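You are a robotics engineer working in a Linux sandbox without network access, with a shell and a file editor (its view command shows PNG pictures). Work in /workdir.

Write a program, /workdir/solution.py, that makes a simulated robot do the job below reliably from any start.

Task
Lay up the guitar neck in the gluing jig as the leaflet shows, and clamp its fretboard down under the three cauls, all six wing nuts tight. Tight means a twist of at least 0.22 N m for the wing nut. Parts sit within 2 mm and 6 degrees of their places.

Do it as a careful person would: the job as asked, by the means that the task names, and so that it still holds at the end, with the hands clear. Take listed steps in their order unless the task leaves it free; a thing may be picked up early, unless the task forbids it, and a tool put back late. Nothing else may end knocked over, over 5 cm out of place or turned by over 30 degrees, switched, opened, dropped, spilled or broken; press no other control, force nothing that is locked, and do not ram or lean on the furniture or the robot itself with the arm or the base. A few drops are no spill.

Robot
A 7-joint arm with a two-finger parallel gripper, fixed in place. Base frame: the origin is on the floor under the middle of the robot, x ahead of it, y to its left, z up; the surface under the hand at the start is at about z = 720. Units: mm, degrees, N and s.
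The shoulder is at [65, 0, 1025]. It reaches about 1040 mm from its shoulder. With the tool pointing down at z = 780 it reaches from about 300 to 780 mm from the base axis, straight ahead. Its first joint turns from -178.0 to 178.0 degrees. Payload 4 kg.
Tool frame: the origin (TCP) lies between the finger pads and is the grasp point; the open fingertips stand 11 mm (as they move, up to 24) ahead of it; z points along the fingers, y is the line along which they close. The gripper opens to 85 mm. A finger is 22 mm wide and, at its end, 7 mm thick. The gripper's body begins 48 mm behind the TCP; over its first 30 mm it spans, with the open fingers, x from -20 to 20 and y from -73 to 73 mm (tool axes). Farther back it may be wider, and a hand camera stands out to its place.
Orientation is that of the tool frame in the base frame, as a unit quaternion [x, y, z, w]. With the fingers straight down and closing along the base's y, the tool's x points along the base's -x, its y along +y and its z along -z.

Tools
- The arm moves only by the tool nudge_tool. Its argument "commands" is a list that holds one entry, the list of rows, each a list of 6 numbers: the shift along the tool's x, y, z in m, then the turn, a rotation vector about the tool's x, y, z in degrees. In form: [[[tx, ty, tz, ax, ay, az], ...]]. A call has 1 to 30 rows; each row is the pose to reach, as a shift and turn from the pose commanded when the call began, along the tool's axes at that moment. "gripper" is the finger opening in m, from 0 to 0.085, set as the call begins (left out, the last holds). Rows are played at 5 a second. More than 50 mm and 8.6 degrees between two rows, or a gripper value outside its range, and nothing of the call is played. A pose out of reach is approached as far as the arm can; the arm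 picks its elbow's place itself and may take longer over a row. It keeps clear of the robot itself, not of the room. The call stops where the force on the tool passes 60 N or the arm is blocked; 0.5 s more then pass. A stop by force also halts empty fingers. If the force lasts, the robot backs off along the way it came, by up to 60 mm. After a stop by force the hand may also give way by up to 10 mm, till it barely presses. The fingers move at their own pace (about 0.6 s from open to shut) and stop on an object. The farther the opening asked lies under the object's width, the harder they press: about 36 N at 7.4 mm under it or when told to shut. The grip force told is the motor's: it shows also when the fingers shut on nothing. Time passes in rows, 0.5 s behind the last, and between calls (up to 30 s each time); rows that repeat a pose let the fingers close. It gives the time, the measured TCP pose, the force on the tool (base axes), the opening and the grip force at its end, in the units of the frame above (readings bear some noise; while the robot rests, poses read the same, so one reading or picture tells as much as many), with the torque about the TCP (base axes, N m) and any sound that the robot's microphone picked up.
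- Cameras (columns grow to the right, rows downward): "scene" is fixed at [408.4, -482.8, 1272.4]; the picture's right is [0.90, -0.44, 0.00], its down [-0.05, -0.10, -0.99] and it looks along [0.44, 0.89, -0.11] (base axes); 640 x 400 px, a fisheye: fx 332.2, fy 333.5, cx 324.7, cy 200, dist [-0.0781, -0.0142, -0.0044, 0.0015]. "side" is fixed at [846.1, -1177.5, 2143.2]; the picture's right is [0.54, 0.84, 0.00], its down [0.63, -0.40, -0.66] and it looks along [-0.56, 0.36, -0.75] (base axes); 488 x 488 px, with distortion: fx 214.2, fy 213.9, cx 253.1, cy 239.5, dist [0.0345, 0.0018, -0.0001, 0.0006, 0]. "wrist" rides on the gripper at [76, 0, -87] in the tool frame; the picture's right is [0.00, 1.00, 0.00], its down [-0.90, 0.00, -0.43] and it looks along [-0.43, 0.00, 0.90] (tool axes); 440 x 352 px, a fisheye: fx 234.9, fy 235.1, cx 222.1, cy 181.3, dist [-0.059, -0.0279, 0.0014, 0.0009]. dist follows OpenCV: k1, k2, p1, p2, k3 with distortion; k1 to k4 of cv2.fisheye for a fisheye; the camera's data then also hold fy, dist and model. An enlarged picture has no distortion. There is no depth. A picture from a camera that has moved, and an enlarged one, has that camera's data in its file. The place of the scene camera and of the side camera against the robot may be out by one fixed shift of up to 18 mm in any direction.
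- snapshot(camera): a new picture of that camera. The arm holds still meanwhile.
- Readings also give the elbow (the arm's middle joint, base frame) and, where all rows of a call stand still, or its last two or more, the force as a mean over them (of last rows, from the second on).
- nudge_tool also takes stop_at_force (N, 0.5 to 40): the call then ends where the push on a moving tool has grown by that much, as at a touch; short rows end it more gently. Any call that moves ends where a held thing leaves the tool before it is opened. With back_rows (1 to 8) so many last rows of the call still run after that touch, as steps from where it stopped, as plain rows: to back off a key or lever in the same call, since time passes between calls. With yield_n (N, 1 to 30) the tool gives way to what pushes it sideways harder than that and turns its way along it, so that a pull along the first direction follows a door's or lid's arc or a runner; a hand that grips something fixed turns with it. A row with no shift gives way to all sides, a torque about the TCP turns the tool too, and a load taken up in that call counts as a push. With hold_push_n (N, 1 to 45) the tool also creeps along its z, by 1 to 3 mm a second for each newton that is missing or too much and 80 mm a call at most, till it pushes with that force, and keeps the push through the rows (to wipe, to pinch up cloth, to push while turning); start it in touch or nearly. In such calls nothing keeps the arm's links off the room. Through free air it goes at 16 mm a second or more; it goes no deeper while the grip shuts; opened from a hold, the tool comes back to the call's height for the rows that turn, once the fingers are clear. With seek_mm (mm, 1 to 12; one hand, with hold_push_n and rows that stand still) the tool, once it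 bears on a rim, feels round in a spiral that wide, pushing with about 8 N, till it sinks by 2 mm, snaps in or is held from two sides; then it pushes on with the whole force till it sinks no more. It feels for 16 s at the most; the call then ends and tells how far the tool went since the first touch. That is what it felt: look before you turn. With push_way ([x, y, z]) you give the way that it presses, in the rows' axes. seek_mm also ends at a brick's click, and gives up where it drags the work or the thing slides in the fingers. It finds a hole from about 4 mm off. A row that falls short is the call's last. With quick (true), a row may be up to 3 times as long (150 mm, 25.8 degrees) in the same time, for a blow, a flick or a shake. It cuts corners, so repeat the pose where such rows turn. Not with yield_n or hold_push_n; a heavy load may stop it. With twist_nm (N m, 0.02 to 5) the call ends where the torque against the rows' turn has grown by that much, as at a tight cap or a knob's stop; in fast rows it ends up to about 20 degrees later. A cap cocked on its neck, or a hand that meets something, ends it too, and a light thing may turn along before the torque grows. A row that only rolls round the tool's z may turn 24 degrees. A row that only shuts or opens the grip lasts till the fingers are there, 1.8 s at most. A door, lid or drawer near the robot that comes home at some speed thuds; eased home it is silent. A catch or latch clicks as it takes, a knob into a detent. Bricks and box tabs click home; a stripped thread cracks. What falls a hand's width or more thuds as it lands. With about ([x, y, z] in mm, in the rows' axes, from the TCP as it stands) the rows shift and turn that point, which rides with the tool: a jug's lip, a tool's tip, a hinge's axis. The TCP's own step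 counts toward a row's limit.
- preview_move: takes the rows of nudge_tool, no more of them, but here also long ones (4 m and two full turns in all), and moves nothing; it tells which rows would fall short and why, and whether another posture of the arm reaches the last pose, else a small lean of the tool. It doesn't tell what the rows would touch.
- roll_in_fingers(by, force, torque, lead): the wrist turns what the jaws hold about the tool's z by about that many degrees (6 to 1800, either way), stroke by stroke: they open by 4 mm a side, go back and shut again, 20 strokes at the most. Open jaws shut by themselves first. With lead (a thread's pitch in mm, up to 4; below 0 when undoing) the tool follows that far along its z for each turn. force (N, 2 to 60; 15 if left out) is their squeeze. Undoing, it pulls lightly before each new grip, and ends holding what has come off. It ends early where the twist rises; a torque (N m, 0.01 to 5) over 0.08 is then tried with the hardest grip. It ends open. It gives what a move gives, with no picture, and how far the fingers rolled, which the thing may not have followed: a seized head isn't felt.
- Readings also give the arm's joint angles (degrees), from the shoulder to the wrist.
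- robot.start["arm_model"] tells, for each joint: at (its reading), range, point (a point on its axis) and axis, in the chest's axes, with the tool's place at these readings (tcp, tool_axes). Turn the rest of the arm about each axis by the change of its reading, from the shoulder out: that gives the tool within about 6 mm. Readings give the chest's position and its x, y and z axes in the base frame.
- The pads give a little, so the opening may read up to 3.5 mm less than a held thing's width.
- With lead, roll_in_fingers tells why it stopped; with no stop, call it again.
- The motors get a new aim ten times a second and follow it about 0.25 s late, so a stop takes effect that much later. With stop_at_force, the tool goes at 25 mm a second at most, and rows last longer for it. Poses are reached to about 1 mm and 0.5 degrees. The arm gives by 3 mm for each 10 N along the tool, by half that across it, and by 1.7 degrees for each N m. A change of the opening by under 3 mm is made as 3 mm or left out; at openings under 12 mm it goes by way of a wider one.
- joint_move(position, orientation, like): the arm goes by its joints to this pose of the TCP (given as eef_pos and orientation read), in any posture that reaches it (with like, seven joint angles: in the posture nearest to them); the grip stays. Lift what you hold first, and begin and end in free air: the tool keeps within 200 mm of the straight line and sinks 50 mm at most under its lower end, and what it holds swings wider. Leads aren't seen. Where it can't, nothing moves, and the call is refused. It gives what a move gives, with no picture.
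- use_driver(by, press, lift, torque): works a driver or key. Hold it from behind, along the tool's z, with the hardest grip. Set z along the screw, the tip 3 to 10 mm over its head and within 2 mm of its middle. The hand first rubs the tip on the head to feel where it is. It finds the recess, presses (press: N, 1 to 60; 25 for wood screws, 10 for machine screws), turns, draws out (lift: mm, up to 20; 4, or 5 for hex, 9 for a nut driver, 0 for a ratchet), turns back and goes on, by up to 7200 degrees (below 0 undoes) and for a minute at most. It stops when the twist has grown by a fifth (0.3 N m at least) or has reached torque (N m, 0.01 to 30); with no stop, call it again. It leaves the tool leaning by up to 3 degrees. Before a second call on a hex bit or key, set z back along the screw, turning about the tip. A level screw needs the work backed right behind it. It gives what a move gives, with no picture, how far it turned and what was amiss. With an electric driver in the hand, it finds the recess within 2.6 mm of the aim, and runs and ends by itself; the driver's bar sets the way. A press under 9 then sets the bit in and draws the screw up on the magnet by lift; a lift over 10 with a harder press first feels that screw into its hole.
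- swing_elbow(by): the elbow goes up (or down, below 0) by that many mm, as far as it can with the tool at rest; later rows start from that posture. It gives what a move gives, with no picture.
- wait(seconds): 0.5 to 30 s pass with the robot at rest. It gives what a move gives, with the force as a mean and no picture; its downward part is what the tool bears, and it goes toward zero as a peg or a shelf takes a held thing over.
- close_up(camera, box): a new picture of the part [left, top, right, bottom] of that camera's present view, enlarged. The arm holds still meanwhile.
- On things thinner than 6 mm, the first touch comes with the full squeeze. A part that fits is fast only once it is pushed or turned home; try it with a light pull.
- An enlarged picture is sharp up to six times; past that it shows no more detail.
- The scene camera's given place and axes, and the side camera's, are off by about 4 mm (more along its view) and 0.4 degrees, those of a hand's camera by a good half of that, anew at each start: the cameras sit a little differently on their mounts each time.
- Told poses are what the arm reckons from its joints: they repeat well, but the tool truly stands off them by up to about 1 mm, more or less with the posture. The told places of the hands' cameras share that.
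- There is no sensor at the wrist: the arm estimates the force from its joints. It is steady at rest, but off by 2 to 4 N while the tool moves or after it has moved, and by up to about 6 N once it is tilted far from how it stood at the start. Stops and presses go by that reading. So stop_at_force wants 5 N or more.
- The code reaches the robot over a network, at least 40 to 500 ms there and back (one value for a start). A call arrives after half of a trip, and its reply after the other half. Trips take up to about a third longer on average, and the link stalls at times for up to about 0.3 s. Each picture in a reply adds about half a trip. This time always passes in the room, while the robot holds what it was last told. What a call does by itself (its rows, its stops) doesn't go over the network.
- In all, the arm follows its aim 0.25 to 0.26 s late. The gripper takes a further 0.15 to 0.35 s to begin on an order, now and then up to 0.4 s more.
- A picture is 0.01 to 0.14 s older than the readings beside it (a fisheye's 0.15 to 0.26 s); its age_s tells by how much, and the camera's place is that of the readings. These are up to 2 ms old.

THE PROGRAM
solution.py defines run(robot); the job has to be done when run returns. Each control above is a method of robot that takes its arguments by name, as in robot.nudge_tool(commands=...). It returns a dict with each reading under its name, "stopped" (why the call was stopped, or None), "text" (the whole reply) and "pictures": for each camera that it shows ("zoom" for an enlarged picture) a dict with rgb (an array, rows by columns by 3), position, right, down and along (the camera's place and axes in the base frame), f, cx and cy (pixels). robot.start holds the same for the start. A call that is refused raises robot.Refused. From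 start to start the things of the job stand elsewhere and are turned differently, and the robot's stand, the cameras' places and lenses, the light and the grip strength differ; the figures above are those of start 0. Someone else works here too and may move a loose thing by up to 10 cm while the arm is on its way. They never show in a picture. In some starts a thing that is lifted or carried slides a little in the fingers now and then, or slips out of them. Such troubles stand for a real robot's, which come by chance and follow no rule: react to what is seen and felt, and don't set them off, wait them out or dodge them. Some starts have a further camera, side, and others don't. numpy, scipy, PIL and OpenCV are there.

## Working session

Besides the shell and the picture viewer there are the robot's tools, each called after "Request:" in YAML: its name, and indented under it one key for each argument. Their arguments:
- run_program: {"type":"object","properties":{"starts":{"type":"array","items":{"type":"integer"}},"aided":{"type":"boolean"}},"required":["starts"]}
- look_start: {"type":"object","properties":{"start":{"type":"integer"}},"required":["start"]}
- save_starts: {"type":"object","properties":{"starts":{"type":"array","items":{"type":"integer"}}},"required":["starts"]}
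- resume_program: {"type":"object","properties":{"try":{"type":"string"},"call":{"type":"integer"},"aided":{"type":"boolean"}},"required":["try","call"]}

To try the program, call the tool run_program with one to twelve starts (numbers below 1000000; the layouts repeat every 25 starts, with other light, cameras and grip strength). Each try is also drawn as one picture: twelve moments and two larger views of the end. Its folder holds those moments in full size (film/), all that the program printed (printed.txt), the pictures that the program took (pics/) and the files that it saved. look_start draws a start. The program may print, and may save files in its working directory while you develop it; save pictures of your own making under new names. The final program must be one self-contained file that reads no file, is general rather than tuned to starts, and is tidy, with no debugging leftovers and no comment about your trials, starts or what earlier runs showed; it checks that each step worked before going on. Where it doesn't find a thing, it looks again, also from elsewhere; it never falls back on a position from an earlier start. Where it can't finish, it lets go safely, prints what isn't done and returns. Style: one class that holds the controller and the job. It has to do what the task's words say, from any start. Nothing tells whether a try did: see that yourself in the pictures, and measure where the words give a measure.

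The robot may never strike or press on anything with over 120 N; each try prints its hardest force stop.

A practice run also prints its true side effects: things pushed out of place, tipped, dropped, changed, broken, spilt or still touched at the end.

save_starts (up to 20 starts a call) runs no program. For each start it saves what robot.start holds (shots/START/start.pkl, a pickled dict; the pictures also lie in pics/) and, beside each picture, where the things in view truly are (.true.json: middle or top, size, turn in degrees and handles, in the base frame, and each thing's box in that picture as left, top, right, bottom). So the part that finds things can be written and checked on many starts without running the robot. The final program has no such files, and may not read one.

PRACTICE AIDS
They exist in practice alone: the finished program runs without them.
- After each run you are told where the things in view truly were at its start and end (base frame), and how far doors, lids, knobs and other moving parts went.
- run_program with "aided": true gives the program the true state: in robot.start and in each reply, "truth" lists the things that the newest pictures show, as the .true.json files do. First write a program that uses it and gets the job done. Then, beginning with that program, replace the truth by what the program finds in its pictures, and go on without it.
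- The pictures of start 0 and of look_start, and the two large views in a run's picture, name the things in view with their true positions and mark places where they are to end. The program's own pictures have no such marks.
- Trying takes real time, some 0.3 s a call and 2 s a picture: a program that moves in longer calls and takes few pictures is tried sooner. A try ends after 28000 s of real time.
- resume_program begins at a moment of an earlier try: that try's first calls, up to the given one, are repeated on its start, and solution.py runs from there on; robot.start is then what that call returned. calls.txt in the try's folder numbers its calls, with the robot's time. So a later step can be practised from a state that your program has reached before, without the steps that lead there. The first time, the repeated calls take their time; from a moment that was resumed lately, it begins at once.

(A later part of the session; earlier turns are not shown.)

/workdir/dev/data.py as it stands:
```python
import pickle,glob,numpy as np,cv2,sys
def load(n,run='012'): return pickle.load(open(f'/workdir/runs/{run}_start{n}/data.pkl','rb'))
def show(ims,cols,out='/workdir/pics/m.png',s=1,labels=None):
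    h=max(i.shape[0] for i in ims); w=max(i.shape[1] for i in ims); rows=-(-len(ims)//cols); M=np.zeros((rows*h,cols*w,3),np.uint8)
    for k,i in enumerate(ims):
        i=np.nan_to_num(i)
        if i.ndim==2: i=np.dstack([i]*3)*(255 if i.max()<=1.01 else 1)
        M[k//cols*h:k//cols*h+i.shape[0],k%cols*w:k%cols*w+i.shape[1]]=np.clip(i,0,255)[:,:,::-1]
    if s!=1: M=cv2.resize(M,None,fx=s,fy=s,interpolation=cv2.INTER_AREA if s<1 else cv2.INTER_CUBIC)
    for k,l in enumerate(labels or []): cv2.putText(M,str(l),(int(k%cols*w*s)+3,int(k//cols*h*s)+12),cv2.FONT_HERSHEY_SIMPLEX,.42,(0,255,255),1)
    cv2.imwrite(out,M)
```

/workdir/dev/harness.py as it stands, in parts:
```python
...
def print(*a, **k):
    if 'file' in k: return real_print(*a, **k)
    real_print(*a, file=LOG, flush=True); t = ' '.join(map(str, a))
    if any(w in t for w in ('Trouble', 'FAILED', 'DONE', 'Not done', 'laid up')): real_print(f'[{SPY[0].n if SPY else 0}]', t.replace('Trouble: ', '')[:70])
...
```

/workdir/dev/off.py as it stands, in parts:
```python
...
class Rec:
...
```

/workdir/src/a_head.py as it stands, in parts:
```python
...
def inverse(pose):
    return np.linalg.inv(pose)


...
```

```bash
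cd /workdir/dev; cat > t21.py <<'E'
from off import *
import re
# every pick: kind, tilt, roll, lean of the hand, outcome
for d in sorted(glob.glob(f'/workdir/runs/{sys.argv[1]}_start*'),key=lambda s:int(s.split('start')[1])):
    run=d.split('/')[-1]; R=Rec(run+'/'[:0]) if False else None
    R=Rec.__new__(Rec); R.dir=d; R.items=[]; f=open(d+'/rec.pkl','rb')
    while True:
        try: R.items.append(pickle.load(f))
        except Exception: break
    V={i['id']:i for i in R.items if i['what']=='view'}
    tr=[(int(a),b) for a,b in re.findall(r'\[(\d+)\] (.*)',open(d+'/printed.txt').read())]
    out=[]; prev=None
    for i in R.items:
        if i['what']=='fit' and len(i['args'][1])==3:
            T=inverse(i['frame'])@V[i['views'][0]]['tool']; P=i['result']; rel=inverse(P)@T
            lean=np.degrees(np.arccos(-T[2,2])); tilt=np.degrees(np.arccos(min(P[2,2],1))); roll=np.degrees(np.arcsin(P[2,1])); clo=np.degrees(np.arccos(abs(rel[1,1])))
            t=[('SLIP' if 'slip' in b else 'SHUT' if 'shut' in b else b[-12:])+f'@{a}' for a,b in tr if 0<=a-i['call']<=12 and 'lie well' not in b and 'laid' not in b]
            s=f"{i['kind'].split()[0][:4]}{lean:.0f}"+(f"/t{tilt:.0f}" if tilt>20 else '')+(f"r{roll:.0f}" if abs(roll)>7 else '')+(f"c{clo:.0f}" if clo>25 else '')+''.join(' **'+x for x in t)
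            if s==prev: out[-1]+='+'
            else: out.append(s)
            prev=s
    print(run[4:],' '.join(out))
E
python3 t21.py 026
```

```text
start0 trus0 carb0 **SLIP@75 carb0+ fret0 bone0 caul0+ caul0 **SLIP@228 caul0 wing10/t90 wing10 wing10/t89 wing10 wing10/t92 wing10 wing20/t95 wing10 wing0/t91r18 wing0/t91r-18c35 wing10/t120 **SLIP@667 wing10/t119++ wing10/t120 wing10/t119+++++++++ wing10/t120 wing10/t119 wing10/t120+ wing10/t119++++++++++++++++ wing10/t120 wing10/t119++++++++++++
start1 trus0 **SHUT@51 trus0 carb0+ fret0 bone0 caul0+ caul8 wing0/t99r13c32 wing10/t173 wing40/t178 **SLIP@287 wing10/t177 wing30/t117 wing10 wing20/t90 wing30/t118 wing0 wing20/t91 wing10 wing10/t92 wing0 wing30/t90 wing10 wing50/t87r-19c62 wing0/t91r17c33 **SHUT@838 wing40/t120 wing0
start2 trus0 carb0 carb0 **SLIP@95 carb0 fret0 bone0 caul0+ caul8 wing10/t90 wing10 wing10/t95 wing0/t91r21c38 **SHUT@335 wing0/t93r15c33 **SHUT@369 wing0/t89r19c35 **SLIP@407 wing10/t91r-15c33 wing0/t89 **SLIP@488 wing20/t90 wing30/t119 wing0 wing50/t92c74 **ch its goal.@684 wing0/t92r16 **SLIP@729 wing0/t92r16c89 wing30/t111 wing0 wing10/t120 wing40/t117 wing0 wing30/t92c29 wing0/t93r-16c33 wing20/t93r16c33 wing10/t119 wing40/t118 wing0 wing0 **SLIP@1184 wing20/t120c90 wing10/t88r-17c90 wing30/t119 wing0
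start3 trus8 **SLIP@59 trus0 **SHUT@125 trus0 **SHUT@333 trus0 **SHUT@399 trus0 **SHUT@465 trus0 **SHUT@512 **he fretboard@515
start4 trus8 carb0+ fret16 bone20 caul0 caul8 caul0 wing10/t90 wing20 **SLIP@270 wing0/t90 wing40/t120 wing0 wing10/t90 wing20 wing20/t91 wing10 wing20/t90 wing10 wing20/t91 wing20/t119++++++++++++++++++++++ wing20/t120 wing20/t119+ wing20/t120 wing20/t119+++++++++++++++ wing20/t120 wing20/t119 wing20/t120+ wing20/t119+++++++
start5 trus0 carb0+ fret0 bone10 caul0 caul8 caul16 wing0/t91 wing10 wing0/t90 wing0 wing10/t90 wing20 wing10/t89 wing0 wing0/t88 wing20 wing0/t90 wing10
start6 trus0 carb0+ fret0 bone0 caul0++ wing10/t89 wing0 wing10/t90 wing0 wing20/t89 wing10 wing20/t90 wing10 wing20/t120c90 wing0/t90r-18c34 **SHUT@600 wing30/t118 wing10 wing40/t90 wing10/t119+++++++++++++++++ wing10/t120+ wing10/t119++++++++++++++++++++++++ wing10/t120 wing10/t119++++ wing10/t118 wing10/t119++
start7 trus0 **SHUT@51 trus0 carb0+ fret0 bone20c90 bone0 caul0 caul8 caul25 wing0/t90 wing0 wing10/t89 wing0 wing10/t106r13c90 wing0/t91r-18c34 wing0/t91r-17c34 wing0/t90r18c35 wing10/t105r11c90 wing0/t91r-17c34 wing0/t90r19c35 wing30/t119 wing10 wing20/t90 wing0 wing20/t89 wing20 wing0/t105r12c90 wing0/t90r-18c35 wing0/t91r-16c33 wing0/t89r18c35 wing10/t119 wing40/t120 wing10
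start8 trus8 **SLIP@57
start9 trus8 **SLIP@57 trus0 **SHUT@123 trus0 **SHUT@149 trus0 **SHUT@195 trus0 **SHUT@221 trus0 **SHUT@267 trus0 **SHUT@293 trus0 **SHUT@360 **he fretboard@363
start10 trus0 carb0+ fret0 bone10 caul8 caul0+ wing10/t90 wing20 wing10/t92 wing0 wing0/t120 wing30/t119 wing10 wing40/t90 wing0 wing40/t89 wing10 wing40/t90c90 **SHUT@655 wing0/t119c30 wing30/t119 wing0
start11 trus8 carb0+ fret0 bone0 caul0+ caul8 wing10/t91 wing10 wing10/t90 wing10 wing0/t90 wing0 wing30/t90 wing10 wing30/t90 wing10 wing0/t91r18c35 wing30/t119 wing0
```

```bash
cd /workdir; ls; ls src dev; wc -l src/*.py; cat dev/build.sh
```

```text
__pycache__
dev
pics
runs
scan
shots
solution.py
src
start0
dev:
base.py
build.sh
cal.pkl
data.py
ed.py
exp_a.py
exp_b.py
exp_c.py
exp_d.py
exp_data.py
exp_e.py
geo.py
harness.py
lay.py
mkstate.py
mont.py
mv.sh
off.py
pk.py
state.py
t1.py
t10.py
t11.py
t12.py
t13.py
t14.py
t15.py
t16.py
t17.py
t18.py
t19.py
t2.py
t20.py
t21.py
t3.py
t4.py
t5.py
t6.py
t7.py
t8.py
t9.py

src:
a_head.py
b_shapes.py
b_world.py
c_arm.py
d_fit.py
d_jig.py
e_parts.py
f_plan.py
g_handle.py
h_job.py
i_nuts.py
j_work.py
  140 src/a_head.py
  192 src/b_shapes.py
  120 src/b_world.py
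  229 src/c_arm.py
   86 src/d_fit.py
   75 src/d_jig.py
  225 src/e_parts.py
   99 src/f_plan.py
  100 src/g_handle.py
  115 src/h_job.py
  113 src/i_nuts.py
   67 src/j_work.py
 1561 total
#!/bin/bash
# build.sh [experiment]  -> solution.py
cd /workdir
if [ -z "$1" ]; then cat src/*.py > solution.py; else cat src/*.py dev/harness.py dev/state.py dev/$1.py > solution.py; fi
python3 -m py_compile solution.py && python3 -m pyflakes solution.py 2>/dev/null | grep -i undefined; wc -l solution.py
```

```bash
cd /workdir; cat src/a_head.py src/b_shapes.py src/b_world.py
```

```text
"""Lays up a guitar neck in its gluing jig and clamps the fretboard under three cauls.

Lengths are in mm, angles in degrees, poses are 4 x 4 matrices. The jig's frame has its origin on
the bench between the middle studs, x toward the heel, y toward the leaflet and z up. Once the jig
is found, all poses are in that frame.
"""
from functools import lru_cache
from itertools import product
from types import SimpleNamespace

import cv2
import numpy as np
from scipy import ndimage
from scipy.spatial.transform import Rotation

BENCH_Z = 720.0
TRAVEL_Z = 135.0
ATTEMPTS = 8

# The jig.
BASE_TOP, NECK_TOP, HEAD_TOP, BOARD_TOP, CAUL_TOP, STUD_TOP = 16.0, 40.0, 41.0, 46.0, 65.0, 80.0
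BASE_X, BASE_Y = (-405.5, 250.0), 61.0
NECK_X = (-221.35, 236.85)
CAUL_X, STUD_Y = (-170.0, 0.0, 170.0), 47.0
STUDS = [(x, y) for x in CAUL_X for y in (-STUD_Y, STUD_Y)]
PINS = [(-207.1, 12.0), (223.0, 12.0)]
HEADSTOCK = [(-228.9, 22.6), (-247.3, 24.2), (-274.7, 34.7), (-370.9, 38.7), (-381.6, 20.4), (-387.2, 0.0)]

# The wing nuts: the height of a nut's foot where the thread begins, the fingers' opening astride its wings,
# and the twists in N m at which running down and tightening end.
THREAD_TOP, PITCH, FORK, ROLL_LIMIT = 72.4, 1.25, 19.0, 135.0
RUNNING_TWIST, TIGHT_TWIST = 0.35, 0.6

BENCH = (-700.0, 415.0, -290.0, 300.0)
LEAFLET = (-310.0, 250.0, 85.0)
CABINET_X = -665.0
MAP_CORNER, MAP_SIZE = np.array([-900.0, -500.0]), (900, 1500)
MARGINS, MARGIN_COSTS = (6, 4, 2, 1), np.array([0, 0.25, 1, 2.5])

# Colours, as the logarithm of red, green and blue over the bench's.
COLOURS = {'bench': (0.0, 0.0, 0.0), 'teal': (-0.3, 0.17, 0.24), 'cream': (0.35, 0.2, 0.13),
           'brown': (-0.11, -0.37, -0.56)}


def move(x=0.0, y=0.0, z=0.0):
    pose = np.eye(4)
    pose[:3, 3] = x, y, z
    return pose


def turn(x=0.0, y=0.0, z=0.0):
    """The pose that turns by a rotation vector."""
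    pose = np.eye(4)
    pose[:3, :3] = cv2.Rodrigues(np.radians([x, y, z]))[0]
    return pose


def from_step(step):
    return move(*step[:3]) @ turn(*step[3:])


def to_step(pose):
    return np.r_[pose[:3, 3], Rotation.from_matrix(pose[:3, :3]).as_rotvec(degrees=True)]


def inverse(pose):
    return np.linalg.inv(pose)


def apply(pose, points):
    return np.asarray(points, float) @ pose[:3, :3].T + pose[:3, 3]


def heading(vector):
    return np.degrees(np.arctan2(vector[1], vector[0]))


def wrap(angle, period=360.0):
    return (angle + period / 2) % period - period / 2


def tool_pose(place, side, lean=0.0):
    """Fingers down at a place, the camera on the given side and the fingers leaning toward it."""
    return move(*place) @ turn(z=side) @ turn(x=180) @ turn(y=lean)


def path(start, goal, pace=45.0):
    """Evenly spaced poses from a start to a goal, each within one row of the last."""
    shift, swing = goal[:3, 3] - start[:3, 3], to_step(inverse(start) @ goal)[3:]
    count = int(np.ceil(max(np.linalg.norm(shift) / pace, np.linalg.norm(swing) / 8, 1) - 0.03))
    return [move(*shift * share) @ start @ turn(*swing * share) for share in np.arange(1, count + 1) / count]


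def apart(pose, other):
    """The distance and the angle between two poses."""
    return np.linalg.norm(to_step(inverse(pose) @ other).reshape(2, 3), axis=1)


def tip_length(opening):
    """How far the fingertips stand ahead of the TCP."""
    return 11 + 0.95 * (np.sqrt(57.15 ** 2 - (opening / 2 - 4.9) ** 2) - 43.04)


def to_pixels(picture, points):
    """The pixels at which points in the camera's own axes show."""
    depth = np.maximum(points[..., 2:], 1e-3)
    flat = points[..., :2] / depth
    if 'dist' in picture:
        radius = np.linalg.norm(flat, axis=-1, keepdims=True) + 1e-9
        angle = np.arctan(radius)
        bent = angle * (1 + sum(k * angle ** (2 * i + 2) for i, k in enumerate(picture['dist'])))
        flat = np.where(angle < 1.0, flat * bent / radius, 1e3)
    return flat * [picture['f'], picture.get('fy', picture['f'])] + [picture['cx'], picture['cy']]


def sample(image, pixels):
    """An image's values at an array of pixels; NaN outside it."""
    pixels = np.clip(pixels, -1e3, 1e4).astype(np.float32)
    return cv2.remap(image, pixels, None, cv2.INTER_LINEAR, borderValue=[np.nan] * 4)


def grid(xs, ys, z=0.0):
    x, y = np.meshgrid(xs, ys)
    return np.stack([x, y, np.full(x.shape, z)], axis=-1)


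def filled(outlines, shape):
    """A mask of the convex hulls of some sets of pixels."""
    mask = np.zeros(shape, np.uint8)
    for pixels in outlines:
        cv2.fillConvexPoly(mask, cv2.convexHull(np.round(np.clip(pixels, -2e4, 2e4) * 16).astype(np.int32)), 1, shift=4)
    return mask > 0


def camera_pose(picture):
    pose = move(*picture['position'])
    pose[:3, :3] = Rotation.from_matrix(np.c_[picture['right'], picture['down'], picture['along']]).as_matrix()
    return pose


def prism(outline, bottom, top):
    return np.array([(x, y, z) for z in (bottom, top) for x, y in outline], float)


def rectangle(x0, x1, y0, y1):
    return [(x0, y0), (x1, y0), (x1, y1), (x0, y1)]


def circle(x, y, radius, corners=16):
    angles = np.arange(corners) * 2 * np.pi / corners
    return list(zip(x + radius * np.cos(angles), y + radius * np.sin(angles)))


def marks(chain, z=None, spacing=2.0, closed=True):
    """Points along a chain of corners, each with a second one just ahead. The inside is on the left."""
    corners = np.array([(x, y, z) for x, y in chain]) if z is not None else chain
    pairs = []
    for a, b in zip(corners, np.roll(corners, -1, axis=0)[:len(corners) - (not closed)]):
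        length = np.linalg.norm(b - a) + 1e-9
        count = int(np.ceil(length / spacing))
        points = a + (b - a) * (np.arange(count)[:, None] + 0.5) / count
        pairs.append(np.stack([points, points + (b - a) / length * 0.1], axis=1))
    return np.concatenate(pairs)


def neck_half_width(x):
    return 26.7 + 0.0132 * x


def neck_marks():
    """The edges of the bare neck's bright top."""
    head, heel = NECK_X
    rim = [(head, -neck_half_width(head)), (heel, -neck_half_width(heel)),
           (heel, neck_half_width(heel)), (head, neck_half_width(head))]
    half = [(-214.65, 5.05), (-193.85, 5.05), (-193.85, 3.43), (208.05, 3.43)]
    chains = [rim, half + [(x, -y) for x, y in half[::-1]]]
    chains += [rectangle(-180.9, 200.85, y - 2.73, y + 2.73)[::-1] for y in (-14, 14)]
    pairs = np.concatenate([marks(chain, NECK_TOP, 1.0) for chain in chains])
    across = abs(pairs[:, 1, 1] - pairs[:, 0, 1]) > 0.05
    return pairs[across | (np.arange(len(pairs)) % 6 == 0)]


def hand_slices(opening):
    """A finger's cross-sections from its tip back: z, half width, inner and outer y."""
    tip, inner = tip_length(opening), opening / 2
    return [(tip - back, half, inner, inner + thick) for back, half, thick in
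            ((0, 11, 7.5), (14, 11, 7.5), (24, 14, 16), (43, 16, 31), (62, 20, 32))]


def block(length, width, bottom, top):
    return prism(rectangle(-length / 2, length / 2, -width / 2, width / 2), bottom, top)


def wing_nut_pieces():
    outline = [(6.3, 9.0), (7.0, 1.75), (13.0, 4.3), (18.6, 11.7), (18.9, 16.9), (15.4, 20.0), (10.1, 17.0)]
    wings = [np.array([(x, sign * y, z) for x in (-1.5, 1.5) for y, z in outline]) for sign in (-1, 1)]
    return [prism(circle(0, 0, 7.25), 0, 9)] + wings


class Kind(SimpleNamespace):
    __eq__, __hash__ = object.__eq__, object.__hash__


def kind(name, count, pieces, rests, bite, offsets=(0,), faces=False):
    """A sort of part: its convex pieces, and the turns in which it may lie.

    The fingers close along its y, at one of the offsets from its middle, with their tips as far under
    its top as the bite. Where faces is set, pictures show the upper face better than the whole outline.
    """
    corners = np.vstack(pieces)
    skin = np.vstack([marks(ring, spacing=1.0)[:, 0] for piece in pieces for ring in np.split(piece, 2)])
    return Kind(name=name, count=count, pieces=pieces, corners=corners, skin=skin, size=np.ptp(corners, axis=0),
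                middle=(corners.min(axis=0) + corners.max(axis=0)) / 2, rests=[turn(*rest) for rest in rests],
                bite=bite, offsets=offsets, faces=faces)


ROD = kind('truss rod', 1, [block(402, 6.2, 0, 9)], [(0, 0, 0)], 4.5, (-20, -35, -50, 0, 25, 45))
STRIP = kind('carbon strip', 2, [block(380, 4.9, 0, 9)], [(0, 0, 0)], 4.5, (0, -20, 20, -38, 38, -60, 60))
BOARD = kind('fretboard', 1, [prism([(-229, -22), (229, -28), (229, 28), (-229, 22)], 0, 6)], [(0, 0, 0)], 4.8,
             (12, 20, 28, 40, -36, -50))
BONE = kind('bone nut', 1, [block(44, 6, 0, 12)], [(0, 0, 0), (90, 0, 0)], 5.0, (0, -4, 4, -8, 8, -11, 11, -13, 13), faces=True)
CAUL = kind('caul', 3, [block(118, 22, 0, 19)], [(0, 0, 0)], 11.0, (0, -10, 10, -25, 25, -40, 40), faces=True)
NUT = kind('wing nut', 6, wing_nut_pieces(), [(0, 90, 0), (0, 118, 0), (0, 0, 0)], 13.0, (0, -4, 4, -8, 8))
WING_TIPS, ON_WING_TIPS = (0, 0, 14), NUT.rests[1]
KINDS = (BOARD, ROD, STRIP, CAUL, NUT, BONE)


def ramp(values, low, high):
    return np.clip((values - low) / (high - low), 0, 1)


def likeness(sort, light, red, yellow):
    """How much pixels look like a part, from their brightness, red over green and green over blue."""
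    if sort is ROD:
        return ramp(-yellow, 0.14, 0.48)
    if sort is STRIP:
        grey = ramp(red, -0.05, 0.0) * ramp(-red, -0.26, -0.18) * ramp(yellow, -0.35, -0.24) * ramp(-yellow, -0.03, 0.04)
        return ramp(red - yellow, 0.04, 0.16) * grey * ramp(-light, -0.25, 0.15)
    if sort is BOARD:
        return ramp(red, 0.06, 0.28) * ramp(-yellow, -0.17, -0.08)
    if sort is BONE:
        return ramp(light + red, 0.03, 0.42) * ramp(-yellow, -0.14, -0.04) * ramp(red, -0.1, 0.02)
    if sort is CAUL:
        return ramp(light + red, -0.1, 0.35) * ramp(red, 0.02, 0.16) * ramp(-yellow, -0.5, -0.35)
    return ramp(yellow, 0.2, 0.5)


def shown_pieces(sort, pose):
    """The pieces whose outline a picture from above shows."""
    if not sort.faces:
        return sort.pieces
    return [sort.corners[np.argsort(apply(pose, sort.corners)[:, 2])[4:]]]


def silhouette(pieces, view, pose):
    """Marks round the outline of convex pieces that stand at a pose before the camera."""
    pixels = [to_pixels(view.picture, apply(pose, piece)).astype(np.float32) for piece in pieces]
    orders = [cv2.convexHull(corners, clockwise=True, returnPoints=False).ravel() for corners in pixels]
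    spacing = 1.0 if np.ptp(pieces[0], axis=0).max() < 60 else 2.0
    outline = []
    for index, (piece, order) in enumerate(zip(pieces, orders)):
        pairs = marks(piece[order], spacing=spacing)
        for other in range(len(pieces)):
            if other != index:
                hull = pixels[other][orders[other]]
                places = to_pixels(view.picture, apply(pose, pairs[:, 0]))
                pairs = pairs[np.array([cv2.pointPolygonTest(hull, tuple(place), True) < -2 for place in places], bool)]
        outline.append(pairs)
    return np.concatenate(outline)


def resting(sort, rest, x, y, yaw, floor):
    """The pose of a part that lies with its middle over a place."""
    pose = turn(z=yaw) @ rest @ move(*-sort.middle)
    return move(x, y, floor - apply(pose, sort.corners)[:, 2].min()) @ pose


def centre(part):
    return apply(part.pose, part.kind.middle)


def bottom(part):
    return apply(part.pose, part.kind.corners)[:, 2].min()


def upright(part):
    return part.pose[2, 2] > 0.9


def rolled(nut):
    return abs(nut.pose[2, 1]) > 0.14 and not upright(nut)


def level_axes(part):
    """Axes in a part's middle with z up, and x along a bar or y along a wing nut's wings."""
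    yaw = heading(part.pose[:3, 1]) - 90 if part.kind is NUT else heading(part.pose[:3, 0])
    return move(*centre(part)) @ turn(z=yaw)


def ring_template(mask, gap, width, yaw=None):
    """A filter that gives the mean inside a mask less the mean in a ring round it.

    With the yaw of an oblong mask, the ring's two short ends count as much as its long sides.
    """
    distance = ndimage.distance_transform_edt(~mask)
    zones = [(distance > gap) & (distance <= gap + width)]
    if yaw is not None:
        span = np.arange(len(mask)) - len(mask) // 2
        across = abs(apply(turn(z=-yaw), grid(span, span))[..., 1])
        ends = across <= across[mask].max()
        zones = [zones[0] & ends, zones[0] & ~ends]
    return (mask / mask.sum() - np.mean([zone / zone.sum() for zone in zones], axis=0)).astype(np.float32)


def covers(part, points, margin):
    """Which points lie within a part's outline from above, widened by a margin."""
    axes = level_axes(part)
    extent = abs(apply(inverse(axes) @ part.pose, part.kind.corners)[:, :2]).max(axis=0)
    return (abs(apply(inverse(axes), points)[..., :2]) < extent + margin).all(axis=-1)


def on_jig(points):
    return (points[..., 0] > BASE_X[0]) & (points[..., 0] < BASE_X[1]) & (abs(points[..., 1]) < BASE_Y)


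def on_bench(points, margin):
    """Which points lie over the bench, widened by a margin, but not over the leaflet."""
    x, y = points[..., 0], points[..., 1]
    leaflet = (y > LEAFLET[2]) & (x > LEAFLET[0]) & (x < LEAFLET[1])
    return (x > BENCH[0] - margin) & (x < BENCH[1] + margin) & (y > BENCH[2] - margin) & (y < BENCH[3]) & ~leaflet


def fixtures():
    """The outlines and heights of what is fixed on the bench."""
    head, heel = NECK_X
    shapes = [(rectangle(*BASE_X, -BASE_Y, BASE_Y), BASE_TOP), (rectangle(-336, -315, -BASE_Y, BASE_Y), 44),
              (HEADSTOCK + [(x, -y) for x, y in HEADSTOCK[::-1]], HEAD_TOP),
              ([(x, sign * neck_half_width(x)) for x, sign in ((head, -1), (heel, -1), (heel, 1), (head, 1))], NECK_TOP),
              (rectangle(-438.7, -346.3, -240.7, -112.7), 2), (rectangle(-900, CABINET_X, -250, 400), 300)]
    shapes += [(circle(x, y, 4), STUD_TOP) for x, y in STUDS]
    shapes += [(circle(x, y, radius), top) for x in (-424.6, -360) for y in (-128, -177, -226.6) for radius, top in ((7, 4), (3, 8))]
    shapes += [(rectangle(x - 8, x + 8, -252, -82), 8) for x in (-225.5, 75)]
    shapes += [(rectangle(x - 8, x + 8, y - 9, y + 9), 13) for x in (-225.5, 75) for y in (-147.5, -113.5)]
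    return shapes + [(rectangle(*LEAFLET[:2], LEAFLET[2] + back, 400), 15 + 1.4 * back) for back in range(0, 200, 10)]


def height_map(parts):
    """The height of the fixtures and of some parts, for each square millimetre of the bench."""
    shapes = fixtures()
    for corners in (apply(part.pose, piece) for part in parts for piece in part.kind.pieces):
        shapes.append((cv2.convexHull(corners[:, :2].astype(np.float32))[:, 0], corners[:, 2].max()))
    heights = np.zeros(MAP_SIZE, np.float32)
    for outline, top in sorted(shapes, key=lambda shape: shape[1]):
        cv2.fillPoly(heights, [np.round((outline - MAP_CORNER) * 16).astype(np.int32)], float(top), shift=4)
    return heights


def height_at(heights, points):
    cells = np.clip(np.round(points[..., :2] - MAP_CORNER).astype(int), 0, np.subtract(MAP_SIZE[::-1], 1))
    return heights[..., cells[..., 1], cells[..., 0]]


def widened(heights):
    """A height map for each margin, with everything on it wider by that margin."""
    return np.array([cv2.dilate(heights, cv2.getStructuringElement(cv2.MORPH_ELLIPSE, (2 * margin + 1,) * 2))
                     for margin in MARGINS])


@lru_cache(maxsize=None)
def hand_points(narrow, wide):
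    """Points on the hand's outside, while its fingers go from one opening to another."""
    rings = []
    for opening in (narrow, wide):
        slices = np.array(hand_slices(opening))[::-1]
        for z in slices[-1, 0] - np.r_[0:24:3, 24:70:6]:
            half, inner, outer = (np.interp(z, slices[:, 0], column) for column in slices.T[1:])
            rings += [marks(rectangle(-half, half, sign * inner, sign * outer), z, 3.0) for sign in (-1, 1)]
    reach = min(wide / 2 + 38, 73)
    solids = [(rectangle(-20, 20, -reach, reach), -48, -78), (circle(0, 0, 46), -78, -360),
              (rectangle(58, 93, -16, 16), -79, -120), (rectangle(40, 90, -46, 46), -135, -185),
              (rectangle(-72, -37, -22, 22), -110, -165)]
    rings += [marks(outline, z, 7.0) for outline, front, back in solids for z in np.linspace(front, back, (front - back) // 12 + 2)]
    return np.concatenate(rings)[:, 0]


FINGERTIPS = np.array([(x, y, tip_length(0)) for x in (-11, 11) for y in (-7.5, 7.5)])


def fingertip_pose(place, side, lean):
    """The tool's pose with the lowest part of its shut fingertips at a place."""
    pose = tool_pose((0, 0, 0), side, lean)
    corners = apply(pose, FINGERTIPS)
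    return move(*place - corners[corners[:, 2] < corners[:, 2].min() + 0.1].mean(axis=0)) @ pose


def grasp_poses(part, closings):
    """Poses of the hand round a part, with the fingers closing at some angles to the part's y."""
    sort = part.kind
    lying_nut = sort is NUT and not upright(part)
    rolls = (0, -10, 10, -18, 18) if sort is CAUL else (0,)
    leans = (0, -10, 10, -20, 20, -30, 30, -40, 40, 50, 60) if sort in (NUT, BONE) else (0, -8, 8, -16, 16, -25, 25)
    for closing, offset in product(closings, sort.offsets):
        axes = level_axes(part) @ turn(z=closing)
        skin = apply(inverse(axes) @ part.pose, sort.skin)
        middle = offset + (apply(inverse(axes) @ part.pose, WING_TIPS)[0] if lying_nut and not closing else 0)
        between = skin[abs(skin[:, 0] - middle) < 11]
        if not len(between):
            continue
        low, high = between.min(axis=0), between.max(axis=0)
        for side, lean, roll in product((0, 180), leans, rolls):
            pose = tool_pose((0, 0, 0), side, lean) @ turn(x=roll)
            width = high[1] - low[1]
            tips = apply(pose, [(x, y * width / 2, tip_length(width)) for x in (-11, 11) for y in (-1, 1)])
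            x, y, _ = tips.mean(axis=0)
            if lean:
                x = tips[tips[:, 2].argmin(), 0] + np.sign(pose[0, 2]) * np.clip(80 / abs(lean), 1.5, 11)
            depth = max(high[2] - (30 if lying_nut or closing else sort.bite + abs(roll) / 2), low[2] + 0.4)
            pose = axes @ move(middle - x, (low[1] + high[1]) / 2 - y, depth - tips[:, 2].min()) @ pose
            cost = abs(lean) / 30 + abs(roll) / 8 + abs(offset - sort.offsets[0]) / min(sort.size[0], 80) + bool(closing % 90)
            cost += 2 * (lying_nut and not closing and rolled(part))
            yield SimpleNamespace(pose=pose, width=width, cost=cost, closing=closing, offset=offset, roll=roll,
                                  square=not roll and closing in ((0, 90) if sort is BONE else (0,)))


def pinch(part, pose, width):
    """How the pads of a hand at a pose meet a part: its width between them, and how far within their
    rims it touches. That depth is 0 where the two touches do not face each other."""
    skin = apply(inverse(pose) @ part.pose, part.kind.skin)
    within = np.minimum(11 - abs(skin[:, 0]), tip_length(width) - skin[:, 2])
    if (within > 1).sum() < 4:
        return width, 0.0
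    low, high = skin[within > 0, 1].min(), skin[within > 0, 1].max()
    sides = [(abs(skin[:, 1] - y) < 1) & (within > 0.8) for y in (low, high)]
    if not all(side.any() for side in sides) or abs(low + high) > 4 or high - low < 4:
        return width, 0.0
    skew = np.linalg.norm(skin[sides[0], None, ::2] - skin[sides[1], ::2], axis=-1).min()
    return high - low, min(within[side].max() for side in sides) * (skew < 0.37 * (high - low))


def fork_play(opening):
    """How far fingers astride a wing nut turn before they meet its wings."""
    return heading((11, opening / 2)) - 7.5


def search(spacing, reach, yaw=0.0):
    """Offsets in x, y and yaw round an aim, the nearest first."""
    steps = range(-4, 5)
    offsets = [(spacing * (i + j / 2), spacing * j * 0.866, yaw * k) for i in steps for j in steps for k in ((0, -1, 1) if yaw else (0,))]
    distance = [np.linalg.norm([x, y, spacing * 1.2 * bool(turned)]) for x, y, turned in offsets]
    return [offsets[index] for index in np.argsort(distance, kind='stable') if distance[index] <= reach]
```

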